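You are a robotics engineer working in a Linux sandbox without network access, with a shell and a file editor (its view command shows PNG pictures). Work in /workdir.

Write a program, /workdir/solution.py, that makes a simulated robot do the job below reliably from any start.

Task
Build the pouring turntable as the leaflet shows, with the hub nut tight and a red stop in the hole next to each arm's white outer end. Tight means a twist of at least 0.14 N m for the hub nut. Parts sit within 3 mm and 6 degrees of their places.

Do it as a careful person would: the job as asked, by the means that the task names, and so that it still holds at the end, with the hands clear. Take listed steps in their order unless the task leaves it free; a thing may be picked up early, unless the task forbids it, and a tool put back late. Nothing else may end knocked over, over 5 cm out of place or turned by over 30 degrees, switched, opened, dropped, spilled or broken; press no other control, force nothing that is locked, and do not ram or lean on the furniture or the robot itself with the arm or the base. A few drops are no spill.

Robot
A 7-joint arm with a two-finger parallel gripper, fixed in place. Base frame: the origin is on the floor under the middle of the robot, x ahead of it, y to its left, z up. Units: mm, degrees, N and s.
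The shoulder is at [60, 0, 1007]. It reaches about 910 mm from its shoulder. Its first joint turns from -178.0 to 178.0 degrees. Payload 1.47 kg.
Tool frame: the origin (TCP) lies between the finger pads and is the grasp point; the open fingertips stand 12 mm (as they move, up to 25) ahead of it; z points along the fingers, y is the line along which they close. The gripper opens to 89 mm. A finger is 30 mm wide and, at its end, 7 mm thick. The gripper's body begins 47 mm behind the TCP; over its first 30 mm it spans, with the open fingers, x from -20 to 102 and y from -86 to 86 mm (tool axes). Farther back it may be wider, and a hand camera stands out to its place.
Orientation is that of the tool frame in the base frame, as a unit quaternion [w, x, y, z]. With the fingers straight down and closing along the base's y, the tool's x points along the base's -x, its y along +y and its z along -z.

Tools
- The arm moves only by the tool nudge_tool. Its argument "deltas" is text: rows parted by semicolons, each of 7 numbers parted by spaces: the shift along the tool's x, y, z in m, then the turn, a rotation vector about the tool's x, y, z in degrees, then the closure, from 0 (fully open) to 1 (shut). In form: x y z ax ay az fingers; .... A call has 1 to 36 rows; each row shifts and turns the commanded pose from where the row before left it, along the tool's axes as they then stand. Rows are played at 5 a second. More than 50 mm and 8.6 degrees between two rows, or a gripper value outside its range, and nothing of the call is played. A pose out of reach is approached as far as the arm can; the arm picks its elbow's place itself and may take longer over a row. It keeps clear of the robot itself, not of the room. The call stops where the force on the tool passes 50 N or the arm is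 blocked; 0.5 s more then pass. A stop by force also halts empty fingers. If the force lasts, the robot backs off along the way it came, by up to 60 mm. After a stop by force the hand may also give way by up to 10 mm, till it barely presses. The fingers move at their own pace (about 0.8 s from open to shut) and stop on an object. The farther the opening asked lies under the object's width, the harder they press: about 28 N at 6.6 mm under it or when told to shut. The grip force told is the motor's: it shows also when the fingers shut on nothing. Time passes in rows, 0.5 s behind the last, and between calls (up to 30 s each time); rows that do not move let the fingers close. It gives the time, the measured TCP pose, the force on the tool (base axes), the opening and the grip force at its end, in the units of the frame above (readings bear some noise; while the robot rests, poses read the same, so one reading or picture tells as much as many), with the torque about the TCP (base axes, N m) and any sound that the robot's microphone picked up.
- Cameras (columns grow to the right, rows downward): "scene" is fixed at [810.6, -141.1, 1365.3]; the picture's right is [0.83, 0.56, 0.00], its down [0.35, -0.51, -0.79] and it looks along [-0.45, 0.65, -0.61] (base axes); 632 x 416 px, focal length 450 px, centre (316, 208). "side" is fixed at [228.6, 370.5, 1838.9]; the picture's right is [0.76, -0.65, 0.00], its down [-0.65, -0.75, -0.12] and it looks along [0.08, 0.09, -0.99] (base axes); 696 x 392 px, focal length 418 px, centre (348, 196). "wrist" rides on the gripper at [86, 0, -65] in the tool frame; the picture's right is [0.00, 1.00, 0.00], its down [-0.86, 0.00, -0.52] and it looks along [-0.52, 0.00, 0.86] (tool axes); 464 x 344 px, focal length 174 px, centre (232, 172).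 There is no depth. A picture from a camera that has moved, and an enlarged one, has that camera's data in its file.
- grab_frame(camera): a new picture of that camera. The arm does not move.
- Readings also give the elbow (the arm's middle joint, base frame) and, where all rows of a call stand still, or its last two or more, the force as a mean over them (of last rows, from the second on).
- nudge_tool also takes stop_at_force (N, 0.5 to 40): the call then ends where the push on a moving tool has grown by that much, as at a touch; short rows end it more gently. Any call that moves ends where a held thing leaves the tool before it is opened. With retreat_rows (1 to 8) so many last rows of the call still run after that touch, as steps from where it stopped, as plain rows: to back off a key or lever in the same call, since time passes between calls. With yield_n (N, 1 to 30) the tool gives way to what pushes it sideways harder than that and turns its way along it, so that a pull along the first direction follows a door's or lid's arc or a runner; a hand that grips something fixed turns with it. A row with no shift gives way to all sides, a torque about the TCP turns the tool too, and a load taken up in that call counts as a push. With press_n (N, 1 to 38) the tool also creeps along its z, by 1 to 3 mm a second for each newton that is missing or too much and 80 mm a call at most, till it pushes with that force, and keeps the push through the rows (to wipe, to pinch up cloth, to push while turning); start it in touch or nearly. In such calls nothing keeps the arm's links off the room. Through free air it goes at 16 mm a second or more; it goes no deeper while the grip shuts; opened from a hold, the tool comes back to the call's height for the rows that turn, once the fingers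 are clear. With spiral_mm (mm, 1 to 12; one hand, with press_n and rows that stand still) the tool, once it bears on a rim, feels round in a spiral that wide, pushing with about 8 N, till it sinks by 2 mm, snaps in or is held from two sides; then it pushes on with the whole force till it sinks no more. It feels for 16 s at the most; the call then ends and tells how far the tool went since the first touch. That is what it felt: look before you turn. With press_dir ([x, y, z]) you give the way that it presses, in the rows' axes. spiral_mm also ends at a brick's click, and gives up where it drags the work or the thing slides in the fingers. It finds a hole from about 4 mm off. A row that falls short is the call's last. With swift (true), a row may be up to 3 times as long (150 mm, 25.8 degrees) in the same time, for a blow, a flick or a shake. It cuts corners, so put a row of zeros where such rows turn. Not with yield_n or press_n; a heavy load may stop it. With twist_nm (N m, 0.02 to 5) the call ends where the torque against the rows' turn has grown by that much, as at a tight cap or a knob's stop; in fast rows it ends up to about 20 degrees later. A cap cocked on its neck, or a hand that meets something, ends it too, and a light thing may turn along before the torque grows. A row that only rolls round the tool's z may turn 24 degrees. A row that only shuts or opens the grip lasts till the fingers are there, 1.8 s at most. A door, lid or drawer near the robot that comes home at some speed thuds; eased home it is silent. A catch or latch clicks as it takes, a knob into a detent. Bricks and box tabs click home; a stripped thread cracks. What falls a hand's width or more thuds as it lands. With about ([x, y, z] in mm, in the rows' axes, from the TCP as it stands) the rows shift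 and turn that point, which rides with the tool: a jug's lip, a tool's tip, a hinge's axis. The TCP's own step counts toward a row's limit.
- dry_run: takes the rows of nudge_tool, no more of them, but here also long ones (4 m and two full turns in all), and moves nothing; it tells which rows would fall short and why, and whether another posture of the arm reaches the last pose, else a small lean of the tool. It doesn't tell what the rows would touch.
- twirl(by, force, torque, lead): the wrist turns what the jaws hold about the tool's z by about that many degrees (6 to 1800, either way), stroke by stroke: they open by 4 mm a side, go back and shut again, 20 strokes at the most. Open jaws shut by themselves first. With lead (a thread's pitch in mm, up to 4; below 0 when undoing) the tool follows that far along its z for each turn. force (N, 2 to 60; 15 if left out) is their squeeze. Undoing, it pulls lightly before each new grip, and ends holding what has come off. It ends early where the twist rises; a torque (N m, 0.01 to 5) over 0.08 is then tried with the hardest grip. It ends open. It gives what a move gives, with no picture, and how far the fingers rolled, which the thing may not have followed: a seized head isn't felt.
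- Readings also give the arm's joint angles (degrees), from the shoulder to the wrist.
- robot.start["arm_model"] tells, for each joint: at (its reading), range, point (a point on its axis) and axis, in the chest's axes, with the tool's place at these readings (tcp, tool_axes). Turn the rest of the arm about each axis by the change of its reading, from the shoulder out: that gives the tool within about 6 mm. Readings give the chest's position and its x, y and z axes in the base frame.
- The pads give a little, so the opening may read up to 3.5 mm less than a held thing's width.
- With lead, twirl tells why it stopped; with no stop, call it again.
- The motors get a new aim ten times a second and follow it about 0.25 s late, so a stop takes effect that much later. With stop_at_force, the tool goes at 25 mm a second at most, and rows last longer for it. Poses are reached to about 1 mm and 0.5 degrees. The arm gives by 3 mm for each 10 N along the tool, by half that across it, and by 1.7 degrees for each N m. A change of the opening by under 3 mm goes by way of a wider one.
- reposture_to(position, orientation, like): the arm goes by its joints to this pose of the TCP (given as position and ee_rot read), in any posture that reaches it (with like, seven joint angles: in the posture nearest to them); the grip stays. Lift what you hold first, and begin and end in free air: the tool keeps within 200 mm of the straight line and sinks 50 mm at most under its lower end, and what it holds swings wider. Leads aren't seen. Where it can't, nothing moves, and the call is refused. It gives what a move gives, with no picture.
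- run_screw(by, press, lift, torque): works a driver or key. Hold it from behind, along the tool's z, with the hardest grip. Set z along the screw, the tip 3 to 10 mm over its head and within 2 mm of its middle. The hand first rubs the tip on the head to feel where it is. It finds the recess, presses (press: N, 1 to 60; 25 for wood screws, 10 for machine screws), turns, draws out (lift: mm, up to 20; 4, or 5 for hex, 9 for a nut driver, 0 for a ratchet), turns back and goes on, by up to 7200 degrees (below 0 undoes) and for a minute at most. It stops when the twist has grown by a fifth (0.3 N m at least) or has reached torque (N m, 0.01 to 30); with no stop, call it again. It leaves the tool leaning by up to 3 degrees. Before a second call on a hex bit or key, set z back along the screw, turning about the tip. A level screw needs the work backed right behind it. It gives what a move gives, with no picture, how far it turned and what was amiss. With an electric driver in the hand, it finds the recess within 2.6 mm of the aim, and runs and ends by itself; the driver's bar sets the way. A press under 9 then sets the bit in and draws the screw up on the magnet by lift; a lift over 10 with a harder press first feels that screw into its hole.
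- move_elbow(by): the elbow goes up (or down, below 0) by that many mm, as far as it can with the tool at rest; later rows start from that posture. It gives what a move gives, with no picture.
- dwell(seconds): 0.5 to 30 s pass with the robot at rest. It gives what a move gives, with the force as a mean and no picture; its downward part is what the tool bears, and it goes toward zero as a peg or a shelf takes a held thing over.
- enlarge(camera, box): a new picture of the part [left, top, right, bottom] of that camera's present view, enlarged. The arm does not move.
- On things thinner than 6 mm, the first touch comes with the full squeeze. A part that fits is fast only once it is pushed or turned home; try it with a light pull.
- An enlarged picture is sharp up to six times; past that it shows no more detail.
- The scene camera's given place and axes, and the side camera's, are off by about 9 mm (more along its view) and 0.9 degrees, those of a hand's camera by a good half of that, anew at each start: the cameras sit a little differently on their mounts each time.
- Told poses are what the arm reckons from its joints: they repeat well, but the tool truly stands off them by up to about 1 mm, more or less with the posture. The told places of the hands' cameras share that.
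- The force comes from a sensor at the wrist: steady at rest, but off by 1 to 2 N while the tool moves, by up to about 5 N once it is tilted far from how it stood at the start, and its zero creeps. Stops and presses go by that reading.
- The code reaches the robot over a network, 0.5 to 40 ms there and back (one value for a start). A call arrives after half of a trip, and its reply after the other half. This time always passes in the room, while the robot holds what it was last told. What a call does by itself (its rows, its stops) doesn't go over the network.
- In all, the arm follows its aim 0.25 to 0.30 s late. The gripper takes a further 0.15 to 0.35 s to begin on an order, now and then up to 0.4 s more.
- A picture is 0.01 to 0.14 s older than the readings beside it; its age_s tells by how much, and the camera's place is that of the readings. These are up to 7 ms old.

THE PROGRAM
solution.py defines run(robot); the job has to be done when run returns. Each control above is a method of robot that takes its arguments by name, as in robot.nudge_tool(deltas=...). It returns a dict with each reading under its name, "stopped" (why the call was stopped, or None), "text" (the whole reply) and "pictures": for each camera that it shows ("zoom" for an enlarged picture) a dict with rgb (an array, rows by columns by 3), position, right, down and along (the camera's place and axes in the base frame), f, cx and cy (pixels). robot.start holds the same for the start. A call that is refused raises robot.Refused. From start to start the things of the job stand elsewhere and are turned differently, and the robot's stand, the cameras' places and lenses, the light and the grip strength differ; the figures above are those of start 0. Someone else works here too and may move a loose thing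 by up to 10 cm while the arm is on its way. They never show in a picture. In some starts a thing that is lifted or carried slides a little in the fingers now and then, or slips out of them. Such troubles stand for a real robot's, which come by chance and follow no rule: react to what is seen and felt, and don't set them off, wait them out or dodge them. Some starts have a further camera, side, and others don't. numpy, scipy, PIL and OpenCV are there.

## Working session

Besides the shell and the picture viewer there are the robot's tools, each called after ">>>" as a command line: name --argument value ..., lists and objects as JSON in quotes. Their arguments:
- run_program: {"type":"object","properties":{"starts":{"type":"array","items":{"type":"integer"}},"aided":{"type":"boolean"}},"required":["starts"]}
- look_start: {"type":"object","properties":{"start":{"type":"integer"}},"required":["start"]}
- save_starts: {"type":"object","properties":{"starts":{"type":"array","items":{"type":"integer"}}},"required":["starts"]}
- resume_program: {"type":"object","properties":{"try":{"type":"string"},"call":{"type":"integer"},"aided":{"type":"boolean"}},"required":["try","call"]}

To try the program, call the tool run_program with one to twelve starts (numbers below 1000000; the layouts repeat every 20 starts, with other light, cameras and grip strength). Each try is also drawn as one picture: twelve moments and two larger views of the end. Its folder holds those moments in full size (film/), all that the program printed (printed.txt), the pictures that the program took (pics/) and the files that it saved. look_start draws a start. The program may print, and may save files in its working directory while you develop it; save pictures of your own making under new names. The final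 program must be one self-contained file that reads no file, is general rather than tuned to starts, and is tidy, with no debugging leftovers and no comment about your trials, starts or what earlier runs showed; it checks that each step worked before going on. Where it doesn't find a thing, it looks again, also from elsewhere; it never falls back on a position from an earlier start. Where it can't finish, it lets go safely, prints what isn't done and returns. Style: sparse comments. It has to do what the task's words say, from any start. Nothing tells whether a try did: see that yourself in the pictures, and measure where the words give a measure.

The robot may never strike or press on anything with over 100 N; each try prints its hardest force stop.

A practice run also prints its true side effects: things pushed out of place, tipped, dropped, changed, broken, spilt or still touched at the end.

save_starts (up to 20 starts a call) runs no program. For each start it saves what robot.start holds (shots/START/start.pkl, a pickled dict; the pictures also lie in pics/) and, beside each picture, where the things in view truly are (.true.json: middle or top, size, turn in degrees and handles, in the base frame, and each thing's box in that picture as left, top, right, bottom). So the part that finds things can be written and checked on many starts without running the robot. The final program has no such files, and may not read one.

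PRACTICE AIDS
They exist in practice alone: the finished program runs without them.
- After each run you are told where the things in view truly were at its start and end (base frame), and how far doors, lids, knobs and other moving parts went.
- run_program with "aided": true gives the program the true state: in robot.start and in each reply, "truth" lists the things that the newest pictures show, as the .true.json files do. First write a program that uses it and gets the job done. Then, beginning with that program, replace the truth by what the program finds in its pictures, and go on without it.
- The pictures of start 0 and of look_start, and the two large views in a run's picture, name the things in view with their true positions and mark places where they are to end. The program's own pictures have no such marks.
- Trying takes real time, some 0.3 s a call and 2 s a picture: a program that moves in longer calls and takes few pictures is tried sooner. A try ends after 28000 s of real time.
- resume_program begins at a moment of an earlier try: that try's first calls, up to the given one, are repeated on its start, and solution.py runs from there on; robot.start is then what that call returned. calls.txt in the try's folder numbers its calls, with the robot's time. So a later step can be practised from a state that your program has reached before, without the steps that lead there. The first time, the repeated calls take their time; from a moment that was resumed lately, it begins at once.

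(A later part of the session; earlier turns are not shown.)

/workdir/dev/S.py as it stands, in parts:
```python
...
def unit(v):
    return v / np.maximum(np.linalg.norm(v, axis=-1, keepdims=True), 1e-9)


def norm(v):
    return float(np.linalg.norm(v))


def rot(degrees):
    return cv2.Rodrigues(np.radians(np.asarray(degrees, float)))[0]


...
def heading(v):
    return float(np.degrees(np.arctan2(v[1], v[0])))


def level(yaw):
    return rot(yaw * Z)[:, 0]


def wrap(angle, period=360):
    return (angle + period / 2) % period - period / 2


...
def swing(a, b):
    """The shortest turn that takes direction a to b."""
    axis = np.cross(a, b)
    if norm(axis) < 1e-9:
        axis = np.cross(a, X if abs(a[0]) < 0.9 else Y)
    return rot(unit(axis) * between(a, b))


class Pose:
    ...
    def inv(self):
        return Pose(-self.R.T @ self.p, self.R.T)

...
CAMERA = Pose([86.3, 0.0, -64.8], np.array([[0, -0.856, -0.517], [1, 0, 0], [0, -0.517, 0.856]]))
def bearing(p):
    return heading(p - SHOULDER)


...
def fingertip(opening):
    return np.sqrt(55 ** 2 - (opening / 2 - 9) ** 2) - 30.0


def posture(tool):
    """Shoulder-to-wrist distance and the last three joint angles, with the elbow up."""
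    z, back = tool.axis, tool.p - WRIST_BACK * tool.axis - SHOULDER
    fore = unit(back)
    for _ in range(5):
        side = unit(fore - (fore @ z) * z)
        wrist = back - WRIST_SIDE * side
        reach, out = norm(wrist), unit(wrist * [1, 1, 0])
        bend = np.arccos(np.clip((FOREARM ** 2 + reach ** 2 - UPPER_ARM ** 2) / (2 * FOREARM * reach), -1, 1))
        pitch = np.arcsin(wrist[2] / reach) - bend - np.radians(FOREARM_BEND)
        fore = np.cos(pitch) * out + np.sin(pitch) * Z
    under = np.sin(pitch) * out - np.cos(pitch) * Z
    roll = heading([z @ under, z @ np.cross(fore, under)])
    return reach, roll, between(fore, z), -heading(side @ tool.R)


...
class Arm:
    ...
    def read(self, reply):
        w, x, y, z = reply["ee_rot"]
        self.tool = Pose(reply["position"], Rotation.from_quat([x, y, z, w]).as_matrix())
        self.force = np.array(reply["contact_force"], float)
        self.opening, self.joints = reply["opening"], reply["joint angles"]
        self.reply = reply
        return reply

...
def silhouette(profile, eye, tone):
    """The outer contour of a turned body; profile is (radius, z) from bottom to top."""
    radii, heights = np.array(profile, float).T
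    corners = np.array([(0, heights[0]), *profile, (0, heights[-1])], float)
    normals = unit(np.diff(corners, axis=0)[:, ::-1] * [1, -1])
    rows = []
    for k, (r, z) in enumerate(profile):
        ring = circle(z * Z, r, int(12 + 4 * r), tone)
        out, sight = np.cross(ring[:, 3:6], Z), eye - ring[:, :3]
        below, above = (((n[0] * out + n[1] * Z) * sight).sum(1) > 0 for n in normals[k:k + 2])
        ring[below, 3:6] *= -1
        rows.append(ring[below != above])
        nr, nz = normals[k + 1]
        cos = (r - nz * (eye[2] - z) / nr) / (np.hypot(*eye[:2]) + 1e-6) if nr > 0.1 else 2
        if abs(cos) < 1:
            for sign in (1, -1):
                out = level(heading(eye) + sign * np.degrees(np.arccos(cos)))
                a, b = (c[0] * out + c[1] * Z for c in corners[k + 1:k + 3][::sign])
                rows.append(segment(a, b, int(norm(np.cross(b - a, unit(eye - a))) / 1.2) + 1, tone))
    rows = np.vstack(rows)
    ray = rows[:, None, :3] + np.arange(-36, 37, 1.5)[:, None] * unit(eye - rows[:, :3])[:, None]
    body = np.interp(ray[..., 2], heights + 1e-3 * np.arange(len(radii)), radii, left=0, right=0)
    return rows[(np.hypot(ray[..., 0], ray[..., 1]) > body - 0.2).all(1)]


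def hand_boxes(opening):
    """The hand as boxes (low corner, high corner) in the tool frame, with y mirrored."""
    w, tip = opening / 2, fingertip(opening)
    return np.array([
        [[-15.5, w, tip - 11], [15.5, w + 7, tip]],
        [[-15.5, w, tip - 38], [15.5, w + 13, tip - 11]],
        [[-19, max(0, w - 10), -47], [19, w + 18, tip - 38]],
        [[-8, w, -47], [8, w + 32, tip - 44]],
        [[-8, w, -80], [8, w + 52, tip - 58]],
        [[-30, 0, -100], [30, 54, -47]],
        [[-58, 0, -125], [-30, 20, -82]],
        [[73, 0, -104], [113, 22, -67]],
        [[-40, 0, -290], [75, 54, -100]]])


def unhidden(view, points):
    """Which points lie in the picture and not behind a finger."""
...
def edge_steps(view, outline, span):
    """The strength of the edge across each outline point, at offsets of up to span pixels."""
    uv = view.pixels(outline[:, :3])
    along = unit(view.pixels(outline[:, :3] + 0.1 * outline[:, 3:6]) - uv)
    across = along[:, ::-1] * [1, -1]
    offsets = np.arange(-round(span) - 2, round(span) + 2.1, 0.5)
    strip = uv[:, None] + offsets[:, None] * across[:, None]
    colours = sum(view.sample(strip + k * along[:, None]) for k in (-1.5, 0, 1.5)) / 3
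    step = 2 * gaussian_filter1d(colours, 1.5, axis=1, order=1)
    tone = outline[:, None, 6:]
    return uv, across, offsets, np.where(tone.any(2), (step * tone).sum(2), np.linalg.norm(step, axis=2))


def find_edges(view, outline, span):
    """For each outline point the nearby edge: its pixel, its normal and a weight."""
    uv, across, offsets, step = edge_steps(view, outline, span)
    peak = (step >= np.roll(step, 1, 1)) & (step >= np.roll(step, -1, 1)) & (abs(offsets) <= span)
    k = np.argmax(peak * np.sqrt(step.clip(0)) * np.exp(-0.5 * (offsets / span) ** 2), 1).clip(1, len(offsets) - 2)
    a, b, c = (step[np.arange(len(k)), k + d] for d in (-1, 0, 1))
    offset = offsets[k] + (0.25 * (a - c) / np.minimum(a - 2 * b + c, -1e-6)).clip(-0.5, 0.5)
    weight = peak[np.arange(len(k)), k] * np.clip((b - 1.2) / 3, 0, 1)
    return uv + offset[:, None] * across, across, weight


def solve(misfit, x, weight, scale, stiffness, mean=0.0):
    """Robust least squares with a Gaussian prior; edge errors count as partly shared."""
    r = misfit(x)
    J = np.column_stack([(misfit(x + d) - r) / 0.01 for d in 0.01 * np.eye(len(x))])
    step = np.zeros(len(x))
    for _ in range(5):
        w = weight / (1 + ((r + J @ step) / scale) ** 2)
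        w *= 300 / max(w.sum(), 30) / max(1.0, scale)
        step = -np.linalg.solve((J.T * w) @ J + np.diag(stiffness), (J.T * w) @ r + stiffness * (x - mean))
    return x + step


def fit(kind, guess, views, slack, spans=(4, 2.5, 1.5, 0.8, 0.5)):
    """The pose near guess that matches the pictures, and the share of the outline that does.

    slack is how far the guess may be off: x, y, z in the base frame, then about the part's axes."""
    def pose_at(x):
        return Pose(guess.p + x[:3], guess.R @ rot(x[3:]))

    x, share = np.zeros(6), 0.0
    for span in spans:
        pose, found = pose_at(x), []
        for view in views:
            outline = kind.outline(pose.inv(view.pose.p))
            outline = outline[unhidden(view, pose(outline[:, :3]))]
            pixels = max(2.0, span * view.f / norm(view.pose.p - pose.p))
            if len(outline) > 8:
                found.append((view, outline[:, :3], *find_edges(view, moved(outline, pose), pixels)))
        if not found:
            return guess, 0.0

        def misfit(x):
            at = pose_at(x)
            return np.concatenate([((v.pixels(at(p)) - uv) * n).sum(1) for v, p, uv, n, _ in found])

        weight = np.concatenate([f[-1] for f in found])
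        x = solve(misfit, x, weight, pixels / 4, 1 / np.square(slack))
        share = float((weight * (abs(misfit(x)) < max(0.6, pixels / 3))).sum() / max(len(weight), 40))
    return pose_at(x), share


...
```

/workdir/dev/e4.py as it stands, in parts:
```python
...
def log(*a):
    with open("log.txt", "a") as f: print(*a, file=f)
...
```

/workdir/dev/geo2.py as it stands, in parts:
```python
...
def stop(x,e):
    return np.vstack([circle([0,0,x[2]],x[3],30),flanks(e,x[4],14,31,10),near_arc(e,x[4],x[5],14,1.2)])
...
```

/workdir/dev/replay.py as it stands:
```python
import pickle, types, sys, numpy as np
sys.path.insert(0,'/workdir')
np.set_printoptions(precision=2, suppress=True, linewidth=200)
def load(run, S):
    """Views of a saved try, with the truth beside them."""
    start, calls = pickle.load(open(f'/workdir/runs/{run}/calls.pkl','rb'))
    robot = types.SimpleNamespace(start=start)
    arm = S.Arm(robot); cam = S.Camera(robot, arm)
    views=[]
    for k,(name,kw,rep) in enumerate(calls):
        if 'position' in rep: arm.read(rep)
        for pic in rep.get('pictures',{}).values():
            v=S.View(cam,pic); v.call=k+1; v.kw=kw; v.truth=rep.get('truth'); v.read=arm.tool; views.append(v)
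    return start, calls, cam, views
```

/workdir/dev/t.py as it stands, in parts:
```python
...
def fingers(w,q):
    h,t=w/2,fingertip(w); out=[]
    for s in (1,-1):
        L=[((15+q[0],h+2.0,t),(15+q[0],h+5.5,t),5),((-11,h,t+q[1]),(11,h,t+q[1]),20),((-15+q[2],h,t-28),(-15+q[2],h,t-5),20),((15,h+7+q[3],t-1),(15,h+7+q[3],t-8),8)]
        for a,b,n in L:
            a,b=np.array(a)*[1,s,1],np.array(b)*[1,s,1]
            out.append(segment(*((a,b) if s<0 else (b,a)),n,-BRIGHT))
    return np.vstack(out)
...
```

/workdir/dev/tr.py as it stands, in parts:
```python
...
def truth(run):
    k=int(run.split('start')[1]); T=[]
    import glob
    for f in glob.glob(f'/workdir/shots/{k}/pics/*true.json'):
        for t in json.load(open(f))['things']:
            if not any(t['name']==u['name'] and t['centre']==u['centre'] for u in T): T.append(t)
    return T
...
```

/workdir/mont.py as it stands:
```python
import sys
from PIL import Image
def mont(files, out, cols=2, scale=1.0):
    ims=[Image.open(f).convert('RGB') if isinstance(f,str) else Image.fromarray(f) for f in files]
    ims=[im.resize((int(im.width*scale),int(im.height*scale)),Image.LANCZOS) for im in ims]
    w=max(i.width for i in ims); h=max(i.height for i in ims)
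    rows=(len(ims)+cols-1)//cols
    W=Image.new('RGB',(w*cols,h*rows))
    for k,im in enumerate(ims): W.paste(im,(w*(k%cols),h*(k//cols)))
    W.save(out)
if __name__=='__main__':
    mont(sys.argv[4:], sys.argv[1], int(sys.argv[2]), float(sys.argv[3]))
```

View /tmp/a.png

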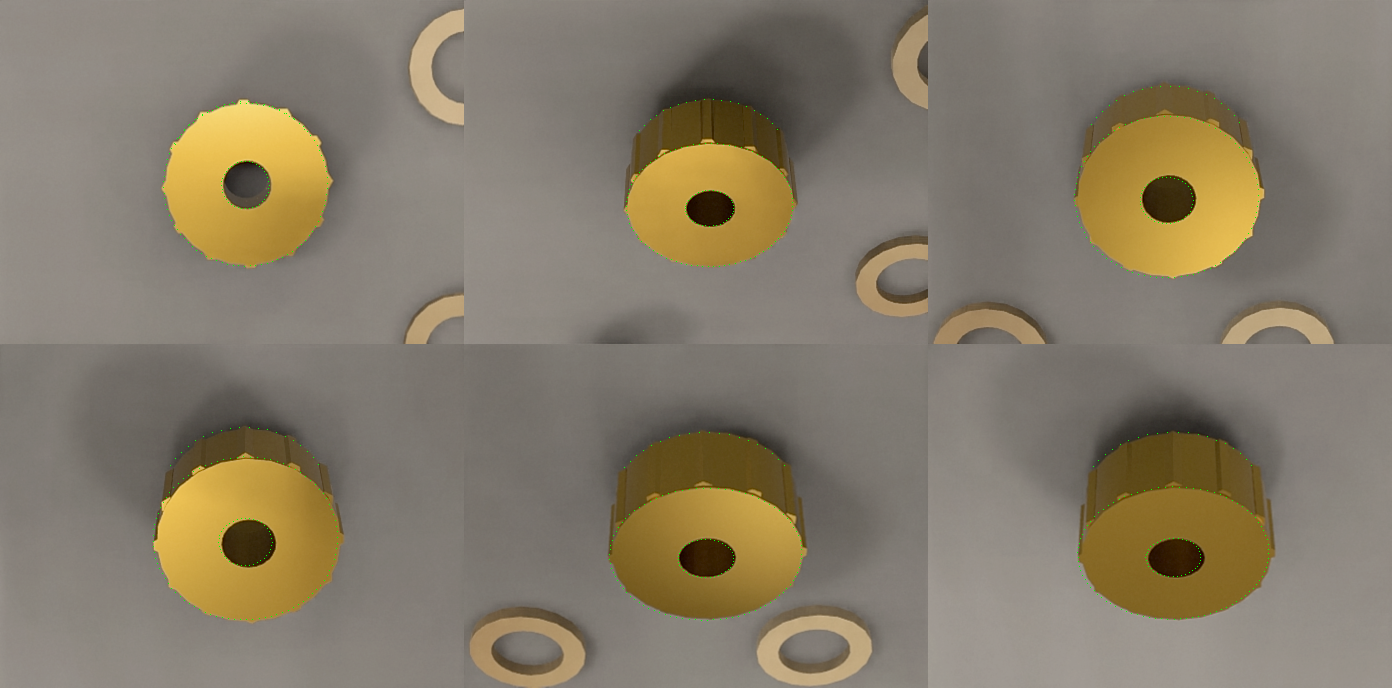

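```bash
cd /workdir/dev
cat > p2_view.py <<'E'
# ---------------------------------------------------------------- pictures

class Camera:
    """The wrist camera, with what has been learnt of its mount and colour cast."""

    def __init__(self, robot, arm):
        self.robot, self.arm = robot, arm
        self.mount, self.gain = Pose([0, 0, 0]), np.ones(3, np.float32)
        first = robot.start["pictures"]["wrist"]
        self.f, self.size = first["f"], np.array(first["rgb"].shape[1::-1], float)

    def take(self, target=None, radius=0.0):
        """A picture; with a target, enlarged to so many mm round it."""
        if target is None:
            return View(self, self.robot.grab_frame(camera="wrist")["pictures"]["wrist"])
        q = (self.arm.tool @ CAMERA @ self.mount).inv(target)
        q[2] = max(q[2], 1.0)
        half = self.size / 2 * np.clip(2 * self.f * radius * norm(q) / q[2] ** 2 / self.size[1], 1 / 6, 1)
        mid = np.clip(self.size / 2 + self.f * q[:2] / q[2], half, self.size - half)
        box = [int(round(v)) for v in (*(mid - half), *(mid + half))]
        return View(self, self.robot.enlarge(camera="wrist", box=box)["pictures"]["zoom"])


class View:
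    def __init__(self, camera, picture):
        self.camera, self.opening = camera, camera.arm.opening
        self.rgb = picture["rgb"].astype(np.float32)
        u, _, vt = np.linalg.svd(np.column_stack([picture[k] for k in ("right", "down", "along")]))
        self.told = Pose(picture["position"], u @ vt)
        self.tool = self.told @ CAMERA.inv
        self.f, self.centre = picture["f"], np.array([picture["cx"], picture["cy"]]) - 0.5

    @property
    def pose(self):
        return self.told @ self.camera.mount

    def pixels(self, points):
        q = self.pose.inv(points)
        return self.centre + self.f * q[..., :2] / np.maximum(q[..., 2:], 1.0)

    def at_height(self, points, z):
        """Where the lines of sight through points meet the height z."""
        eye = self.pose.p
        return eye + (points - eye) * (z - eye[2]) / (points[..., 2:] - eye[2])

    def margin(self, uv):
        return np.minimum(uv, np.array(self.rgb.shape[1::-1]) - 1 - uv).min(-1)

    def sample(self, uv):
        uv = uv.astype(np.float32)
        return cv2.remap(self.rgb, uv[..., 0], uv[..., 1], cv2.INTER_LINEAR,
                         borderMode=cv2.BORDER_REPLICATE) * self.camera.gain

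    def shows(self, points):
        """Which points lie in the picture and not behind a finger."""
        eye, ends = self.tool.inv(self.pose.p), self.tool.inv(points)
        seen = self.margin(self.pixels(points)) > 3
        for side in ([1, 1, 1], [1, -1, 1]):
            for low, high in hand_boxes(self.opening)[:6]:
                t = (np.array([low - [1, 0.3, 1], high + 1])[:, None] - eye * side) / ((ends - eye) * side + 1e-9)
                seen &= t.min(0).max(1) > np.minimum(t.max(0).min(1), 1)
        return seen


def grid(frame, low, high, cell):
    """Points in the xy plane of a frame; x grows along the rows."""
    y, x = np.mgrid[low[1]:high[1]:cell, low[0]:high[0]:cell]
    return frame(np.stack([x, y, 0 * x], -1))


def colours_at(views, points):
    """Colours on a grid, blended from pictures that were taken from one place, and where they are known."""
    colours, weights = 0, 1e-6
    for view in views:
        uv = view.pixels(points)
        weight = view.margin(uv).clip(0, 30)[..., None] * view.f ** 3 / 1e6
        colours, weights = colours + weight * view.sample(uv), weights + weight
    return (colours / weights).astype(np.float32), weights[..., 0] > 0.01


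def hue_mask(colours, hue, spread, pale, deep):
    h, s, v = np.moveaxis(cv2.cvtColor(colours, cv2.COLOR_RGB2HSV), -1, 0)
    return (np.clip(2 - abs(wrap(h - hue)) / spread * 1.3, 0, 1) * np.clip(np.minimum(s - pale, deep - s) / 0.08, 0, 1)
            * (v > 18)).astype(np.float32)


def ring_mean(image, inner, outer, cell):
    n = int(outer / cell)
    r = np.hypot(*np.mgrid[-n:n + 1, -n:n + 1]) * cell
    kernel = ((r >= inner) & (r <= outer)).astype(np.float32)
    return cv2.filter2D(image, -1, kernel / kernel.sum())


def peaks(score, least, apart, most):
    score, found = score.astype(np.float32), []
    while score.max() > least and len(found) < most:
        found.append(np.unravel_index(score.argmax(), score.shape))
        cv2.circle(score, (int(found[-1][1]), int(found[-1][0])), int(apart), -9, -1)
    return found


E
cat > p3_fit.py <<'E'
# ---------------------------------------------------------------- outlines and their fit
# An outline is rows of (point, tangent, tone). The tone is the colour step that is expected from
# the tangent's right to its left; zeros take any edge.

ANY, BRIGHT = np.zeros(3), unit(np.ones(3))
RED, YELLOW = unit(np.array([2.0, -1, -1])), unit(np.array([1.0, 0.3, -1.3]))


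def circle(centre, radius, n, tone=ANY):
    a = np.arange(n) * 2 * np.pi / n
    out = np.column_stack([np.cos(a), np.sin(a), 0 * a])
    return np.hstack([centre + radius * out, np.cross(Z, out), np.tile(tone, (n, 1))])


def segment(a, b, n, tone=ANY):
    a, b = np.array(a, float), np.array(b, float)
    t = (np.arange(n)[:, None] + 0.5) / n
    return np.hstack([a + t * (b - a), np.tile([*unit(b - a), *tone], (n, 1))])


def moved(outline, pose):
    return np.hstack([pose(outline[:, :3]), outline[:, 3:6] @ pose.R.T, outline[:, 6:]])


def silhouette(profile, eye, tone):
    """The outer contour of a turned body; profile is (radius, z) from bottom to top."""
    radii, heights = np.array(profile, float).T
    corners = np.array([(0, heights[0]), *profile, (0, heights[-1])], float)
    normals = unit(np.diff(corners, axis=0)[:, ::-1] * [1, -1])
    rows = []
    for k, (r, z) in enumerate(profile):
        ring = circle(z * Z, r, int(min(12 + 4 * r, 120)), tone)
        out, sight = np.cross(ring[:, 3:6], Z), eye - ring[:, :3]
        below, above = (((n[0] * out + n[1] * Z) * sight).sum(1) > 0 for n in normals[k:k + 2])
        ring[below, 3:6] *= -1
        rows.append(ring[below != above])
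        nr, nz = normals[k + 1]
        cos = (r - nz * (eye[2] - z) / nr) / (np.hypot(*eye[:2]) + 1e-6) if nr > 0.1 else 2
        if abs(cos) < 1:
            for sign in (1, -1):
                out = level(heading(eye) + sign * np.degrees(np.arccos(cos)))
                a, b = (c[0] * out + c[1] * Z for c in corners[k + 1:k + 3][::sign])
                rows.append(segment(a, b, int(norm(np.cross(b - a, unit(eye - a))) / 1.2) + 1, tone))
    rows = np.vstack(rows)
    if len(profile) < 3:
        return rows
    ray = rows[:, None, :3] + np.arange(-36, 37, 1.5)[:, None] * unit(eye - rows[:, :3])[:, None]
    body = np.interp(ray[..., 2], heights + 1e-3 * np.arange(len(radii)), radii, left=0, right=0)
    return rows[(np.hypot(ray[..., 0], ray[..., 1]) > body - 0.2).all(1)]


def box_edges(low, high, eye, tone):
    """The edges of a box that face the eye; tone is that of its outer contour."""
    ends, rows = np.array([low, high], float), []
    for k in range(3):
        i, j = (k + 1) % 3, (k + 2) % 3
        for m, n in np.ndindex(2, 2):
            a, b = ends.copy()
            a[i], a[j] = b[i], b[j] = ends[m, i], ends[n, j]
            faces = [(eye[i] - a[i]) * (m - 0.5) > 0, (eye[j] - a[j]) * (n - 0.5) > 0]
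            if np.cross(b - a, ends.mean(0) - a) @ (eye - a) < 0:
                a, b = b, a
            if any(faces):
                rows.append(segment(a, b, int(norm(b - a) / 3), ANY if all(faces) else tone))
    return np.vstack(rows)


def edge_steps(view, outline, span):
    """The strength of the edge across each outline point, at offsets of up to span pixels."""
    uv = view.pixels(outline[:, :3])
    along = unit(view.pixels(outline[:, :3] + 0.1 * outline[:, 3:6]) - uv)
    across = along[:, ::-1] * [1, -1]
    offsets = np.arange(-round(span) - 2, round(span) + 2.1, 0.5)
    strip = uv[:, None] + offsets[:, None] * across[:, None]
    colours = sum(view.sample(strip + k * along[:, None]) for k in (-1.5, 0, 1.5)) / 3
    step = 2 * gaussian_filter1d(colours, 1.5, axis=1, order=1)
    tone = outline[:, None, 6:]
    return uv, across, offsets, np.where(tone.any(2), (step * tone).sum(2), np.linalg.norm(step, axis=2))


def find_edges(view, outline, span):
    """For each outline point the nearby edge: its pixel, its normal and a weight."""
    uv, across, offsets, step = edge_steps(view, outline, span)
    peak = (step >= np.roll(step, 1, 1)) & (step >= np.roll(step, -1, 1)) & (abs(offsets) <= span)
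    k = np.argmax(peak * np.sqrt(step.clip(0)) * np.exp(-0.5 * (offsets / span) ** 2), 1).clip(1, len(offsets) - 2)
    a, b, c = (step[np.arange(len(k)), k + d] for d in (-1, 0, 1))
    offset = offsets[k] + (0.25 * (a - c) / np.minimum(a - 2 * b + c, -1e-6)).clip(-0.5, 0.5)
    weight = peak[np.arange(len(k)), k] * np.clip((b - 1.2) / 3, 0, 1)
    return uv + offset[:, None] * across, across, weight


def solve(misfit, x, weight, scale, slack):
    """Robust least squares with a Gaussian prior; edge errors count as partly shared."""
    r, stiffness = misfit(x), 1 / np.square(slack)
    J = np.column_stack([(misfit(x + d) - r) / 0.01 for d in 0.01 * np.eye(len(x))])
    step = np.zeros(len(x))
    for _ in range(5):
        w = weight / (1 + ((r + J @ step) / scale) ** 2)
        w *= 300 / max(w.sum(), 30) / max(1.0, scale)
        step = -np.linalg.solve((J.T * w) @ J + np.diag(stiffness), (J.T * w) @ r + stiffness * x)
    return x + step


def fit(kind, guess, views, slack, axes=np.eye(3), spans=(4, 2.5, 1.5, 0.8, 0.5), hidden=None):
    """The pose near guess that matches the pictures, and the share of the outline that does.

    slack is how far the guess may be off, along and then about the axes."""
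    pivot = guess(kind.middle)

    def pose_at(x):
        R = rot(axes @ x[3:]) @ guess.R
        return Pose(pivot + axes @ x[:3] - R @ kind.middle, R)

    x, share = np.zeros(6), 0.0
    for span in spans:
        pose, found = pose_at(x), []
        for view in views:
            outline = kind.outline(pose.inv(view.pose.p))
            outline = outline[view.shows(pose(outline[:, :3]))]
            if hidden:
                outline = outline[~hidden(view, pose(outline[:, :3]))]
            pixels = max(2.0, span * view.f / max(norm(view.pose.p - pivot), 50))
            if len(outline) > 8:
                found.append((view, outline[:, :3], *find_edges(view, moved(outline, pose), pixels)))
        if not found:
            return guess, 0.0

        def misfit(x):
            at = pose_at(x)
            return np.concatenate([((v.pixels(at(p)) - uv) * n).sum(1) for v, p, uv, n, _ in found])

        weight = np.concatenate([f[-1] for f in found])
        x = solve(misfit, x, weight, pixels / 4, slack)
        share = float((weight * (abs(misfit(x)) < max(0.7, pixels / 2.5))).sum() / max(len(weight), 40))
    return pose_at(x), share


def finger_edges(opening):
    w, tip = opening / 2, fingertip(opening)
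    lines = [((13.3, w + 2, tip), (13.3, w + 5.5, tip), 8), ((-11, w, tip - 1.5), (11, w, tip - 1.5), 25),
             ((-14.4, w, tip - 28), (-14.4, w, tip - 5), 25), ((15, w + 7.25, tip - 1), (15, w + 7.25, tip - 8), 12)]
    left = [segment(b, a, n, -BRIGHT) for a, b, n in lines]
    return np.vstack(left + [segment(a * (1 - 2 * Y), b * (1 - 2 * Y), n, -BRIGHT) for a, b, n in lines])


def calibrate(camera, base_views, finger_views, base):
    """Finds the camera's true mount, and the base, from views of the base's plate and of the fingers."""
    def place(x):
        camera.mount = Pose(x[3:6], rot(x[6:]))
        return ([circle(base + x[:3], PLATE_RADIUS, 120, BRIGHT)] * len(base_views)
                + [moved(finger_edges(view.opening), view.tool) for view in finger_views])

    x = np.zeros(9)
    for k, span in enumerate((16, 10, 6, 4, 4, 3, 3)):
        views = base_views + finger_views * (k > 3)
        found = [find_edges(view, outline, span) for view, outline in zip(views, place(x))]
        weight = np.concatenate([f[2] * (view.shows(outline[:, :3]) if view in base_views else 1)
                                 for view, outline, f in zip(views, place(x), found)])

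        def misfit(x):
            return np.concatenate([((view.pixels(outline[:, :3]) - uv) * n).sum(1)
                                   for view, outline, (uv, n, _) in zip(views, place(x), found)])

        x = solve(misfit, x, weight, span / 4, [50, 50, 50, 8, 8, 8, 1, 1, 1])
    return base + x[:3], float((weight * (abs(misfit(x)) < 1.5)).sum() / max(weight.sum(), 300))


E
python3 - <<'E'
s=open('/workdir/dev/p1_arm.py').read()
if 'hand_boxes' not in s:
    s=s.replace('def posture(tool):','''def hand_boxes(opening):
    """The hand as boxes (low corner, high corner) in the tool frame, with y mirrored."""
    w, tip = opening / 2, fingertip(opening)
    return np.array([
        [[-15.5, w, tip - 11], [15.5, w + 7, tip]],
        [[-15.5, w, tip - 38], [15.5, w + 13, tip - 11]],
        [[-19, max(0, w - 10), -47], [19, w + 18, tip - 38]],
        [[-8, w, -47], [8, w + 32, tip - 44]],
        [[-8, w, -80], [8, w + 52, tip - 58]],
        [[-30, 0, -100], [30, 54, -47]],
        [[-58, 0, -125], [-30, 20, -82]],
        [[73, 0, -104], [113, 22, -67]],
        [[-40, 0, -290], [75, 54, -100]]])


def posture(tool):''')
    open('/workdir/dev/p1_arm.py','w').write(s)
E
cat > p4_parts.py <<'E'
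# ---------------------------------------------------------------- the parts
# A part's origin is the middle of its underside. Heights on the spindle count from the base's plate.

PLATE_RADIUS, PLATE_HEIGHT, SPINDLE_TOP = 84.0, 20.0, 60.0
BOARD_LOW, BOARD_HIGH, BOARD_THICKNESS = np.array([-437.0, -192.0]), np.array([437.0, 147.0]), 11.0
CELL = 1.5


def turned(profile, gap=3.5):
    """Points on a turned body whose profile is (radius, z) from bottom to top."""
    corners, rings = np.array([*profile, (0, profile[-1][1])], float), []
    for a, b in zip(corners, corners[1:]):
        for r, z in np.linspace(a, b, int(norm(b - a) / gap) + 1, endpoint=False):
            rings.append(circle(z * Z, r, int(2 * np.pi * r / gap) + 3)[:, :3])
    return np.vstack(rings)


def block(low, high, gap=3.5):
    """Points on the top and the sides of a box."""
    axes = [np.linspace(a, b, int((b - a) / gap) + 2) for a, b in zip(low, high)]
    points = np.stack(np.meshgrid(*axes), -1).reshape(-1, 3)
    return points[(points == high).any(1) | (points[:, :2] == low[:2]).any(1)]


class Kind:
    """How a part looks, and where it is gripped: between pads that lie on its patch (x, z)."""
    period, turns, least_share = 360, (0,), 0.45
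    slack = (6, 6, 3, 1, 1, 5)

    def mask(self, colours):
        return hue_mask(colours, *self.hue)

    def scores(self, colours):
        """How well the part, at each of its turns, matches a view from above."""
        mask, n = self.mask(colours), int(self.radius / CELL) + 6
        y, x = np.mgrid[-n:n + 1, -n:n + 1] * CELL
        if mask.max() < 0.5:
            return 0 * mask[None]
        scores = []
        for turn in self.turns:
            inside = self.covers(*np.moveaxis(np.stack([x, y, x], -1) @ rot(turn * Z), -1, 0)[:2]).astype(np.uint8)
            near, far = (cv2.dilate(inside, np.ones((3, 3), np.uint8), iterations=k) for k in (2, 4))
            kernel = inside / inside.sum() - 0.7 * (far - near) / (far - near).sum()
            scores.append(cv2.filter2D(mask, -1, kernel))
        return np.array(scores)

    def covers(self, x, y):
        return np.hypot(x, y) < self.radius

    def guesses(self, pose, views):
        return [pose]

    def refine(self, pose, views):
        return fit(self, pose, views, self.slack)


class Cage(Kind):
    name, count, hue, turns, period = "cage", 1, (186, 25, 0.25, 2), range(0, 60, 5), 60
    radius, seen_at, middle, width = 82, 8, 11 * Z, 32
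    rings = [68 * level(a) for a in range(0, 360, 60)]
    patch = [(0, z) for z in np.arange(6, 16.1, 1)]
    body = np.vstack([turned([(16, 0), (16, 16)])] + [turned([(13.4, 0), (13.4, 11)]) + c for c in rings]
                     + [block((16, -4, 5), (55, 4, 5.5)) @ rot(a * Z) for a in range(0, 360, 60)])

    def covers(self, x, y):
        a = np.radians(wrap(np.degrees(np.arctan2(y, x)), 60))
        x, y = np.hypot(x, y) * [np.cos(a), np.sin(a)]
        return (np.hypot(x, y) < 16) | ((abs(y) < 4) & (x < 56)) | (abs(np.hypot(x - 68, y) - 11.5) < 3)

    def outline(self, eye):
        rows = [circle(16 * Z, 6.4, 30, -BRIGHT), circle(16 * Z, 16, 40)]
        for c in self.rings:
            rows += [moved(silhouette([(13.4, 0), (13.4, 11)], eye - c, -RED)[::2], Pose(c)), circle(c + 11 * Z, 10.1, 20)]
        return np.vstack(rows)


class Ball(Kind):
    name, count, least_share = "ball", 6, 0.3
    radius, seen_at, middle, width = 9.5, 9.5, 9.5 * Z, 19
    patch = [(0, 9.5)]
    slack = (4, 4, 3, 0.01, 0.01, 0.01)
    body = turned([(9.5 * np.sin(a), 9.5 - 9.5 * np.cos(a)) for a in np.linspace(0.1, 3, 9)])

    def scores(self, colours):
        """Steel is grey, and busy with reflections right up to its rim."""
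        light = np.log(colours.mean(2) + 15)
        busy = abs(light - cv2.GaussianBlur(light, (0, 0), 1.5))
        tinted = hue_mask(colours, 0, 999, 0.2, 2)
        glint = cv2.dilate(light, np.ones((7, 7), np.uint8)) - ring_mean(light, 6, 9.5, CELL)
        busy = 12 * (ring_mean(busy, 0, 8, CELL) - 0.7 * ring_mean(busy, 14, 18, CELL))
        return (np.minimum(busy, 1.5 * glint) - ring_mean(tinted, 0, 11, CELL))[None] + 0.2

    def outline(self, eye):
        sight = eye - self.middle
        sine = self.radius / norm(sight)
        rim = circle(self.radius * sine * Z, self.radius * np.sqrt(1 - sine ** 2), 48)
        return moved(rim, Pose(self.middle, swing(Z, unit(sight))))


class Platter(Kind):
    name, count, hue, period = "platter", 1, (39, 9, 0.18, 0.6), 90
    radius, seen_at, middle, width = 95, 6, 8 * Z, 32
    pins = [r * level(a) for a in range(0, 360, 90) for r in (44, 74)]
    patch = [(0, z) for z in np.arange(10, 30.1, 2)]
    body = np.vstack([turned([(95, 0), (95, 8)], 6), turned([(16, 8), (16, 30)])]
                     + [turned([(3, 8), (3, 19)]) + c for c in pins])

    def pin_edges(self, eye):
        return np.vstack([moved(silhouette([(3, 8), (3, 17.5)], eye - c, -YELLOW), Pose(c)) for c in self.pins])

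    def outline(self, eye):
        return np.vstack([silhouette([(95, 0), (95, 8)], eye, YELLOW), circle(30 * Z, 6.35, 30, -BRIGHT),
                          circle(30 * Z, 16, 40), self.pin_edges(eye)])

    def guesses(self, pose, views):
        pose = fit(self, pose, views, (6, 6, 3, 1, 1, 0.01), spans=(6, 3, 1.5))[0]
        turns = np.arange(0, 90, 1.0)
        posts = np.array([[rot(turn * Z) @ (c + z * Z) for c in self.pins for z in (10, 14, 18)] for turn in turns])
        wood = sum(self.mask(view.sample(view.pixels(pose(posts)))).mean(1) for view in views)
        dark = sum(np.log(view.sample(view.pixels(pose(posts))) + 10).mean((1, 2)) for view in views)
        return [pose @ Pose([0, 0, 0], rot(turns[gaussian_filter1d(wood + dark, 1, mode="wrap").argmin()] * Z))]


class Nut(Kind):
    name, count, hue = "hub nut", 1, (42, 14, 0.42, 2)
    radius, seen_at, middle, width = 14.5, 15, 11.3 * Z, 30
    patch = [(0, z) for z in np.arange(5.3, 17.4, 1)]
    slack = (6, 6, 5, 10, 10, 0.01)
    body = turned([(9, 0), (9, 5), (15, 5.3), (15, 17.3)])

    def outline(self, eye):
        return np.vstack([silhouette([(14.5, 5.3), (14.5, 17.3)], eye, YELLOW), circle(17.3 * Z, 14.5, 50),
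                          circle(17.3 * Z, 4.2, 40)])


class Beam(Kind):
    """One of the turntable's arms; x points to its white end."""
    name, count, hue, turns, period = "arm", 4, (21, 9, 0.24, 0.66), range(0, 180, 6), 360
    radius, seen_at, middle, width = 54, 10, 7 * Z, 24
    holes = [(-39, 3.3), (-9, 3.3), (17, 4.3), (40, 4.3)]
    patch = [(x, z) for x in np.arange(-50, 51, 4) for z in (1, 4, 7, 10, 13)]
    slack = (6, 6, 4, 3, 5, 5)
    body = block((-52, -12, 0), (52, 12, 14))

    def covers(self, x, y):
        return (abs(x) < 49) & (abs(y) < 12)

    def outline(self, eye):
        edges = box_edges((-52, -12, 0), (52, 12, 14), eye, ANY)
        return np.vstack([edges, segment((46.5, 12, 14), (46.5, -12, 14), 16, BRIGHT)]
                         + [circle(np.array([x, 0, 14]), r, 20, -BRIGHT) for x, r in self.holes])

    def guesses(self, pose, views):
        return [pose @ Pose([3, 0, 0]), pose @ Pose([-3, 0, 0], rot(180 * Z))]


class Stop(Kind):
    name, count, hue = "stop", 4, (1, 11, 0.45, 2)
    radius, seen_at, middle, width = 8, 18, 23 * Z, 16
    profile = [(2.5, 0), (4, 2.5), (4, 12), (8, 12), (8, 32.5), (6.5, 34)]
    patch = [(0, z) for z in np.arange(12, 32.1, 2)]
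    slack = (4, 4, 4, 12, 12, 12)
    body = turned(profile, 2.5)

    def outline(self, eye):
        top = circle(34 * Z, 6.5, 20)
        return np.vstack([silhouette(self.profile, eye, RED), top[:20 * int(eye[2] > 60)]])

    def guesses(self, pose, views):
        """The best matches of a standing, a leaning and a lying stop."""
        pin, head = turned([(2, 1), (2, 10)], 2.5), turned([(6.5, 13), (6.5, 33)], 4.5)
        best = []
        for tilt, heights in ((0, (23, 12)), (50, (17, 12)), (90, (8, 2, -3))):
            middles = [views[0].at_height(pose(self.seen_at * Z), pose.p[2] + z) for z in heights]
            turns = [swing(Z, rot(yaw * Z) @ rot(tilt * Y) @ Z) for yaw in range(0, 360 if tilt else 1, 15)]
            poses = [Pose(m - R @ self.middle, R) for m in middles for R in turns]
            red = sum(self.mask(view.sample(view.pixels(np.array([p(points) for p in poses])))).mean(1)
                      for view in views for points in (pin, head, head))
            best += [poses[k] for k in np.argsort(-red)[:2]]
        return best


class Holder(Kind):
    name, count, hue, turns = "holder", 0, (37, 9, 0.18, 0.55), range(0, 90, 15)
    radius, seen_at, middle = 19, 12, 7 * Z
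    slack = (6, 6, 0.5, 0.1, 0.1, 5)
    body = block((-13, -13, 0), (13, 13, 14))

    def covers(self, x, y):
        return (np.maximum(abs(x), abs(y)) < 13) & (np.hypot(x, y) > 8)

    def outline(self, eye):
        return box_edges((-13, -13, 0), (13, 13, 14), eye, YELLOW)


CAGE, BALL, PLATTER, NUT, BEAM, STOP, HOLDER = KINDS = Cage(), Ball(), Platter(), Nut(), Beam(), Stop(), Holder()


class Part:
    def __init__(self, kind, pose, share=1.0):
        self.kind, self.pose, self.share = kind, pose, share

    @property
    def middle(self):
        return self.pose(self.kind.middle)

    @property
    def body(self):
        return self.pose(self.kind.body)


class Board(Kind):
    """The board under the base; its frame has the origin below the spindle and y towards the leaflet."""
    middle = 0 * Z

    def outline(self, eye):
        (a, b), (c, d) = BOARD_LOW, BOARD_HIGH
        corners = [(a, b, 0), (c, b, 0), (c, d, 0), (a, d, 0)]
        return np.vstack([segment(corners[k - 1], corners[k], (30, 70)[k % 2], -BRIGHT) for k in range(4)])


def find_base(view, height):
    """The base's plate, known by the dark rim round it, or None."""
    points = grid(Pose(view.pose.p * [1, 1, 0] + height * Z), (-600, -600), (600, 600), 2.0)
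    colours, known = colours_at([view], points)
    light = np.log(colours.mean(2) + 10)
    score = np.minimum(ring_mean(light, 74, 81, 2), ring_mean(light, 96, 104, 2)) - ring_mean(light, 85, 91, 2)
    spots = peaks(score * known, 0.1, 50, 1)
    return points[spots[0]] if spots else None


def find_board(view, base):
    """The board's frame; the camera's colour cast is taken from its grey."""
    def edge(yaw):
        outline = moved(Board().outline(None), Pose(origin, rot(yaw * Z)))
        return (edge_steps(view, outline, 2)[3].max(1).clip(0, 8) * view.shows(outline[:, :3])).sum()

    origin = base - PLATE_HEIGHT * Z
    guess = Pose(origin, rot(max(bearing(base) - 90 + np.arange(-80, 80, 0.5), key=edge) * Z))
    board = fit(Board(), guess, [view], (0.1, 0.1, 0.1, 0.01, 0.01, 2), spans=(8, 4))[0]
    grey = view.sample(view.pixels(grid(board, BOARD_LOW + 30, BOARD_HIGH - 30, 15))).reshape(-1, 3) + 1
    view.camera.gain /= np.median(grey / grey.mean(1, keepdims=True), 0)
    return board


def ground(board, points):
    """The height of the board or the table under points."""
    q = board.inv(points)[..., :2]
    return board.p[2] - BOARD_THICKNESS * ((q < BOARD_LOW) | (q > BOARD_HIGH)).any(-1)


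def spot_parts(kind, views, board, low, high):
    """Rough poses of what looks like this kind within a rectangle of the board's frame."""
    points = grid(board + kind.seen_at * Z, low, high, CELL)
    colours, known = colours_at(views, points)
    scores = kind.scores(colours)
    score = scores.max(0) * (cv2.erode(known.astype(np.uint8), np.ones((9, 9), np.uint8)) > 0)
    spots = peaks(score, 0.42, min(1.5 * kind.radius, 22 if kind is BEAM else 120) / CELL, 2 * kind.count + 6)
    return [Part(kind, Pose(points[s] - kind.seen_at * Z, board.R @ rot(kind.turns[scores[:, s[0], s[1]].argmax()] * Z)),
                 float(score[s])) for s in spots]


def measure(part, views, board):
    """The part with its pose fitted to the pictures, the first of which it was spotted in."""
    kind, seen = part.kind, part.pose(part.kind.seen_at * Z)
    fits = []
    for z in {float(ground(board, seen + d)) for d in (0 * X, *circle(0 * Z, 12, 4)[:, :3])}:
        pose = Pose(views[0].at_height(seen, z + kind.seen_at) - kind.seen_at * Z, part.pose.R)
        fits += [kind.refine(guess, views) for guess in kind.guesses(pose, views)]
    return Part(kind, *max(fits, key=lambda f: f[1]))


E
cat > mk.sh <<'E'
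#!/bin/sh
cd /workdir/dev; cat p[0-9]_*.py > S.py
E
chmod +x mk.sh; ./mk.sh
cat > t3.py <<'E'
from replay import *
import S, time
from S import *
from tr import truth, D
from mont import mont
NAME={'ball cage':'cage','steel ball':'ball','turntable platter':'platter','turntable arm':'arm','canvas stop':'stop'}
runs=[r for r in D if len(sys.argv)<2 or r.split('start')[1] in sys.argv[1:]]
for run in runs:
    start,calls,cam,V=load(run,S)
    b0=find_base(V[0],761)
    b,s=calibrate(cam,[V[1],V[8],V[10],V[12]],[V[9],V[13]],b0)
    board=find_board(V[0],b)
    print(run,b,round(s,2),round(heading(board.R[:,0]),2),cam.gain)
    T=truth(run); t0=time.time()
    for kind in KINDS:
        P=spot_parts(kind,V[2:8],board,(-520,-245),(520,170))
        out=[]
        for p in P:
            d=[norm((p.pose.p-t['centre'])[:2]) for t in T if NAME[t['name']]==kind.name]
            out.append('%.2f'%p.share+('/%d'%min(d) if d else ''))
        print('   ',kind.name,' '.join(out))
    print(round(time.time()-t0,1))
E
python3 t3.py 2>&1 | head -150
```

```text
006_start0 [389.69 557.96 761.36] 1.0 -44.91 [0.94 0.99 1.07]
    cage 0.94/3
    ball 1.60/0 1.59/1 1.57/1 1.55/1 1.52/2 1.52/0 1.50/109 1.46/111 1.45/129 1.43/96 1.40/137 1.39/50 1.38/191 1.37/147 1.36/90 1.36/211 1.36/238 1.36/107
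    platter 0.98/1
    hub nut 1.00
    arm 0.94/3 0.87/10 0.85/3 0.74/11 0.74/3 0.69/31 0.66/19 0.65/25 0.61/24 0.61/17 0.55/32 0.51/22 0.49/19 0.46/52
    stop 0.99/1 0.98/0 0.94/1 0.90/5 0.61/6
    holder 0.98 0.97 0.96 0.83 0.53 0.53
1.3
006_start1 [458.87 486.92 762.05] 0.99 -44.58 [0.92 1.01 1.08]
    cage 0.90/2
    ball 1.40/88 1.26/47 1.25/159 1.24/143 1.24/49 1.24/53 1.23/105 1.23/3 1.22/67 1.21/56 1.21/130 1.20/170 1.19/76 1.19/65 1.19/2 1.17/8 1.16/2 1.16/1
    platter 0.85/3
    hub nut 1.00 0.46 0.44
    arm 0.97/5 0.96/4 0.91/4 0.71/7 0.70/15 0.69/26 0.69/16 0.68/26 0.66/25 0.61/42 0.59/16 0.49/16 0.49/36 0.48/26
    stop 0.99/1 0.93/1 0.92/1 0.90/2
    holder 0.94 0.94 0.94 0.94 0.51 0.51
1.2
006_start2 [317.04 486.88 762.42] 1.0 -45.31 [0.94 1.01 1.05]
    cage 0.93/3
    ball 1.59/2 1.59/116 1.58/2 1.58/81 1.56/106 1.47/5 1.46/231 1.42/222 1.41/94 1.39/130 1.38/151 1.37/117 1.35/152 1.35/179 1.35/162 1.33/103 1.31/131 1.30/188
    platter 0.98/2
    hub nut 1.00
    arm 0.97/4 0.97/5 0.95/2 0.93/5 0.69/16 0.69/23 0.68/19 0.68/25 0.68/16 0.68/27 0.67/18 0.67/26 0.49/45 0.49/46
    stop 0.97/2 0.97/2 0.94/1 0.93/0
    holder 0.98 0.97 0.97 0.96 0.57 0.52
1.3
006_start3 [422.88 524.57 762.07] 1.0 -44.84 [0.9  1.01 1.11]
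    cage 0.90/3
    ball 1.65/1 1.61/111 1.52/4 1.50/122 1.50/3 1.49/4 1.48/7 1.47/130 1.46/4 1.45/112 1.41/151 1.41/65 1.39/158 1.39/101 1.38/143 1.38/98 1.37/58 1.37/76
    platter 0.97/1
    hub nut 0.90 0.58 0.44
    arm 0.92/6 0.90/2 0.81/2 0.73/2 0.66/27 0.64/14 0.63/25 0.62/19 0.57/18 0.56/25 0.50/23 0.50/18 0.47/48 0.45/40
    stop 1.00/2 1.00/2 0.97/0 0.97/1
    holder 0.97 0.97 0.95 0.84 0.64 0.57
1.2
005_start6 [495.36 522.89 762.43] 1.0 -45.37 [0.93 1.   1.08]
    cage 0.90/2
    ball 1.60/0 1.57/1 1.53/0 1.51/1 1.48/0 1.45/56 1.43/43 1.40/70 1.37/87 1.36/31 1.33/101 1.30/73 1.28/115 1.28/84 1.25/50 1.24/1 1.20/33 1.15/98
    platter 0.98/1
    hub nut 0.59 0.54 0.50 0.46 0.45
    arm 0.97/1 0.94/2 0.86/2 0.73/1 0.69/22 0.68/19 0.66/20 0.65/24 0.60/24 0.60/19 0.52/22 0.50/19 0.49/43 0.48/40
    stop 0.98/0 0.97/1 0.93/1 0.87/1
    holder 0.96 0.95 0.95 0.78 0.51 0.51
1.3
006_start7 [423.79 451.77 762.36] 1.0 -44.56 [0.97 1.   1.04]
    cage 0.94/2
    ball 1.67/1 1.54/2 1.52/1 1.51/2 1.46/269 1.45/59 1.43/49 1.43/55 1.41/272 1.41/133 1.41/56 1.41/2 1.41/42 1.40/112 1.40/146 1.39/42 1.38/59 1.38/67
    platter 0.98/1
    hub nut 0.55 0.51
    arm 0.94/3 0.93/4 0.93/4 0.91/3 0.68/24 0.66/19 0.65/26 0.65/26 0.65/18 0.64/24 0.64/18 0.64/16 0.48/45 0.46/47
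    stop 1.00/3 1.00/3 0.97/1 0.96/1
    holder 0.98 0.98 0.98 0.74 0.51 0.51
1.3
005_start8 [494.62 524.26 761.52] 1.0 -44.55 [1.04 0.99 0.97]
    cage 0.93/2
    ball 1.79/2 1.79/2 1.68/1 1.64/1 1.62/3 1.60/143 1.58/8 1.58/157 1.56/181 1.52/171 1.52/198 1.51/129 1.47/210 1.42/221 1.42/114 1.36/231 1.31/558 1.30/452
    platter 0.97/0
    hub nut 0.99 0.50 0.49 0.47 0.45
    arm 0.95/1 0.94/2 0.88/2 0.80/5 0.69/22 0.67/19 0.66/24 0.65/20 0.61/23 0.61/19 0.56/25 0.54/17 0.49/43 0.47/40
    stop 1.00/1 1.00/2 0.99/2 0.95/1
    holder 0.98 0.98 0.98 0.72 0.51 0.51
1.3
006_start9 [387.49 417.38 761.83] 0.98 -45.35 [0.96 1.   1.04]
    cage 0.94/4
    ball 1.99/2 1.89/4 1.87/3 1.83/3 1.83/46 1.75/0 1.73/60 1.70/32 1.68/282 1.67/1 1.66/215 1.59/222 1.54/217 1.52/133 1.50/228 1.49/206 1.48/204 1.47/239
    platter 0.97/0
    hub nut 1.00
    arm 0.91/5 0.87/3 0.86/5 0.86/1 0.66/22 0.66/16 0.65/25 0.64/17 0.63/18 0.62/19 0.62/25 0.60/24 0.48/46 0.47/43
    stop 1.00/2 0.99/4 0.97/3 0.89/6 0.60/6
    holder 0.99 0.99 0.97 0.97 0.51 0.51
1.2
006_start11 [319.05 487.15 761.94] 1.0 -45.41 [0.95 1.   1.05]
    cage 0.86/1
    ball 1.72/289 1.69/70 1.68/315 1.63/139 1.63/0 1.60/51 1.58/4 1.52/65 1.52/57 1.51/84 1.51/110 1.47/108 1.45/243 1.45/244 1.43/0 1.43/52 1.41/0 1.40/292
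    platter 0.96/3
    hub nut 1.00
    arm 0.95/3 0.93/3 0.90/5 0.82/3 0.68/18 0.67/23 0.66/26 0.66/16 0.65/24 0.64/20 0.58/18 0.57/25 0.48/44 0.47/39
    stop 1.00/3 0.96/2 0.94/3 0.91/8 0.62/5
    holder 0.98 0.97 0.97 0.97 0.71 0.52
1.1
006_start12 [352.59 522.73 762.49] 0.99 -44.67 [1.01 1.01 0.98]
    cage 0.89/3
    ball 1.69/1 1.59/213 1.59/64 1.58/57 1.57/1 1.56/1 1.55/60 1.55/69 1.53/1 1.53/2 1.53/82 1.52/73 1.50/65 1.49/71 1.47/97 1.46/87 1.45/188 1.43/92
    platter 0.98/1
    hub nut 0.98
    arm 0.94/5 0.92/4 0.87/4 0.80/5 0.73/18 0.72/26 0.67/26 0.66/16 0.59/16 0.59/27 0.54/26 0.52/15 0.49/39 0.48/38
    stop 1.00/2 0.96/0 0.95/2 0.90/4 0.51/7
    holder 0.97 0.95 0.94 0.93 0.51 0.51
1.3
005_start13 [386.57 488.96 761.33] 1.0 -44.71 [0.97 1.   1.03]
    cage 0.95/4
    ball 2.14/3 1.75/0 1.75/1 1.74/244 1.70/1 1.65/76 1.62/2 1.54/224 1.53/76 1.50/261 1.50/249 1.50/115 1.50/105 1.49/174 1.49/200 1.48/237 1.48/274 1.48/269
    platter 0.97/2
    hub nut 0.86 0.55
    arm 0.96/4 0.95/4 0.91/1 0.69/7 0.68/25 0.66/18 0.66/16 0.66/27 0.64/21 0.64/21 0.49/27 0.49/46 0.48/14 0.46/37
    stop 0.99/2 0.98/1 0.98/2 0.96/3
    holder 0.98 0.97 0.97 0.78 0.59 0.51
1.2
006_start15 [459.68 488.1  761.96] 0.99 -44.78 [0.96 1.   1.05]
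    cage 0.89/3
    ball 1.92/6 1.62/0 1.61/50 1.57/1 1.53/1 1.50/1 1.49/11 1.49/8 1.43/201 1.43/144 1.43/122 1.43/85 1.43/165 1.42/216 1.42/104 1.41/65 1.41/179 1.40/39
    platter 0.97/0
    hub nut 1.00 0.52 0.50 0.43
    arm 0.96/3 0.95/3 0.93/3 0.74/9 0.67/24 0.67/19 0.66/19 0.66/25 0.65/18 0.65/25 0.60/11 0.53/30 0.48/45 0.46/27
    stop 1.00/0 1.00/0 0.97/0 0.87/6 0.67/6
    holder 0.97 0.97 0.96 0.90 0.59 0.51
1.1
006_start16 [317.4  487.4  760.74] 1.0 -45.08 [0.99 0.99 1.03]
    cage 0.94/2
    ball 1.87/0 1.83/1 1.66/6 1.65/5 1.62/305 1.60/2 1.58/40 1.57/84 1.55/41 1.55/36 1.54/292 1.54/47 1.53/57 1.52/35 1.52/31 1.52/280 1.52/80 1.51/45
    platter 0.98/2
    hub nut 0.99
    arm 0.95/4 0.87/4 0.79/6 0.67/2 0.66/27 0.66/17 0.62/27 0.61/16 0.53/28 0.53/15 0.49/21 0.48/19 0.47/39 0.45/39
    stop 1.00/1 0.99/3 0.98/3 0.97/1
    holder 0.97 0.97 0.97 0.96 0.51 0.51
1.1
006_start18 [476.  -72.1 761. ] 0.6 -84.35 [0.86 1.   1.19]
    cage 0.73/13
    ball 1.94/3 1.90/3 1.86/4 1.69/101 1.68/13 1.66/145 1.65/31 1.64/91 1.63/110 1.58/42 1.56/60 1.52/94 1.49/140 1.49/158 1.45/122 1.44/50 1.44/49 1.42/33
    platter 
    hub nut 1.00
    arm 
    stop 0.99/0 0.89/2 0.88/7 0.57/7
    holder 0.90 0.80 0.63
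1.1
006_start19 [352.88 451.78 760.83] 1.0 -44.65 [0.93 1.01 1.07]
    cage 0.85/2
    ball 1.83/4 1.78/3 1.55/1 1.51/33 1.49/2 1.44/132 1.44/293 1.43/299 1.43/47 1.41/63 1.40/36 1.40/145 1.40/1 1.39/292 1.38/64 1.38/49 1.37/297 1.36/376
    platter 0.93/3
    hub nut 1.00
    arm 0.94/3 0.91/5 0.78/4 0.71/24 0.71/10 0.70/18 0.68/18 0.63/28 0.63/15 0.52/24 0.50/22 0.49/39 0.48/14 0.47/31
    stop 1.00/4 0.98/2 0.97/0 0.96/2
    holder 0.97 0.97 0.96 0.96 0.51 0.51
1.2
```

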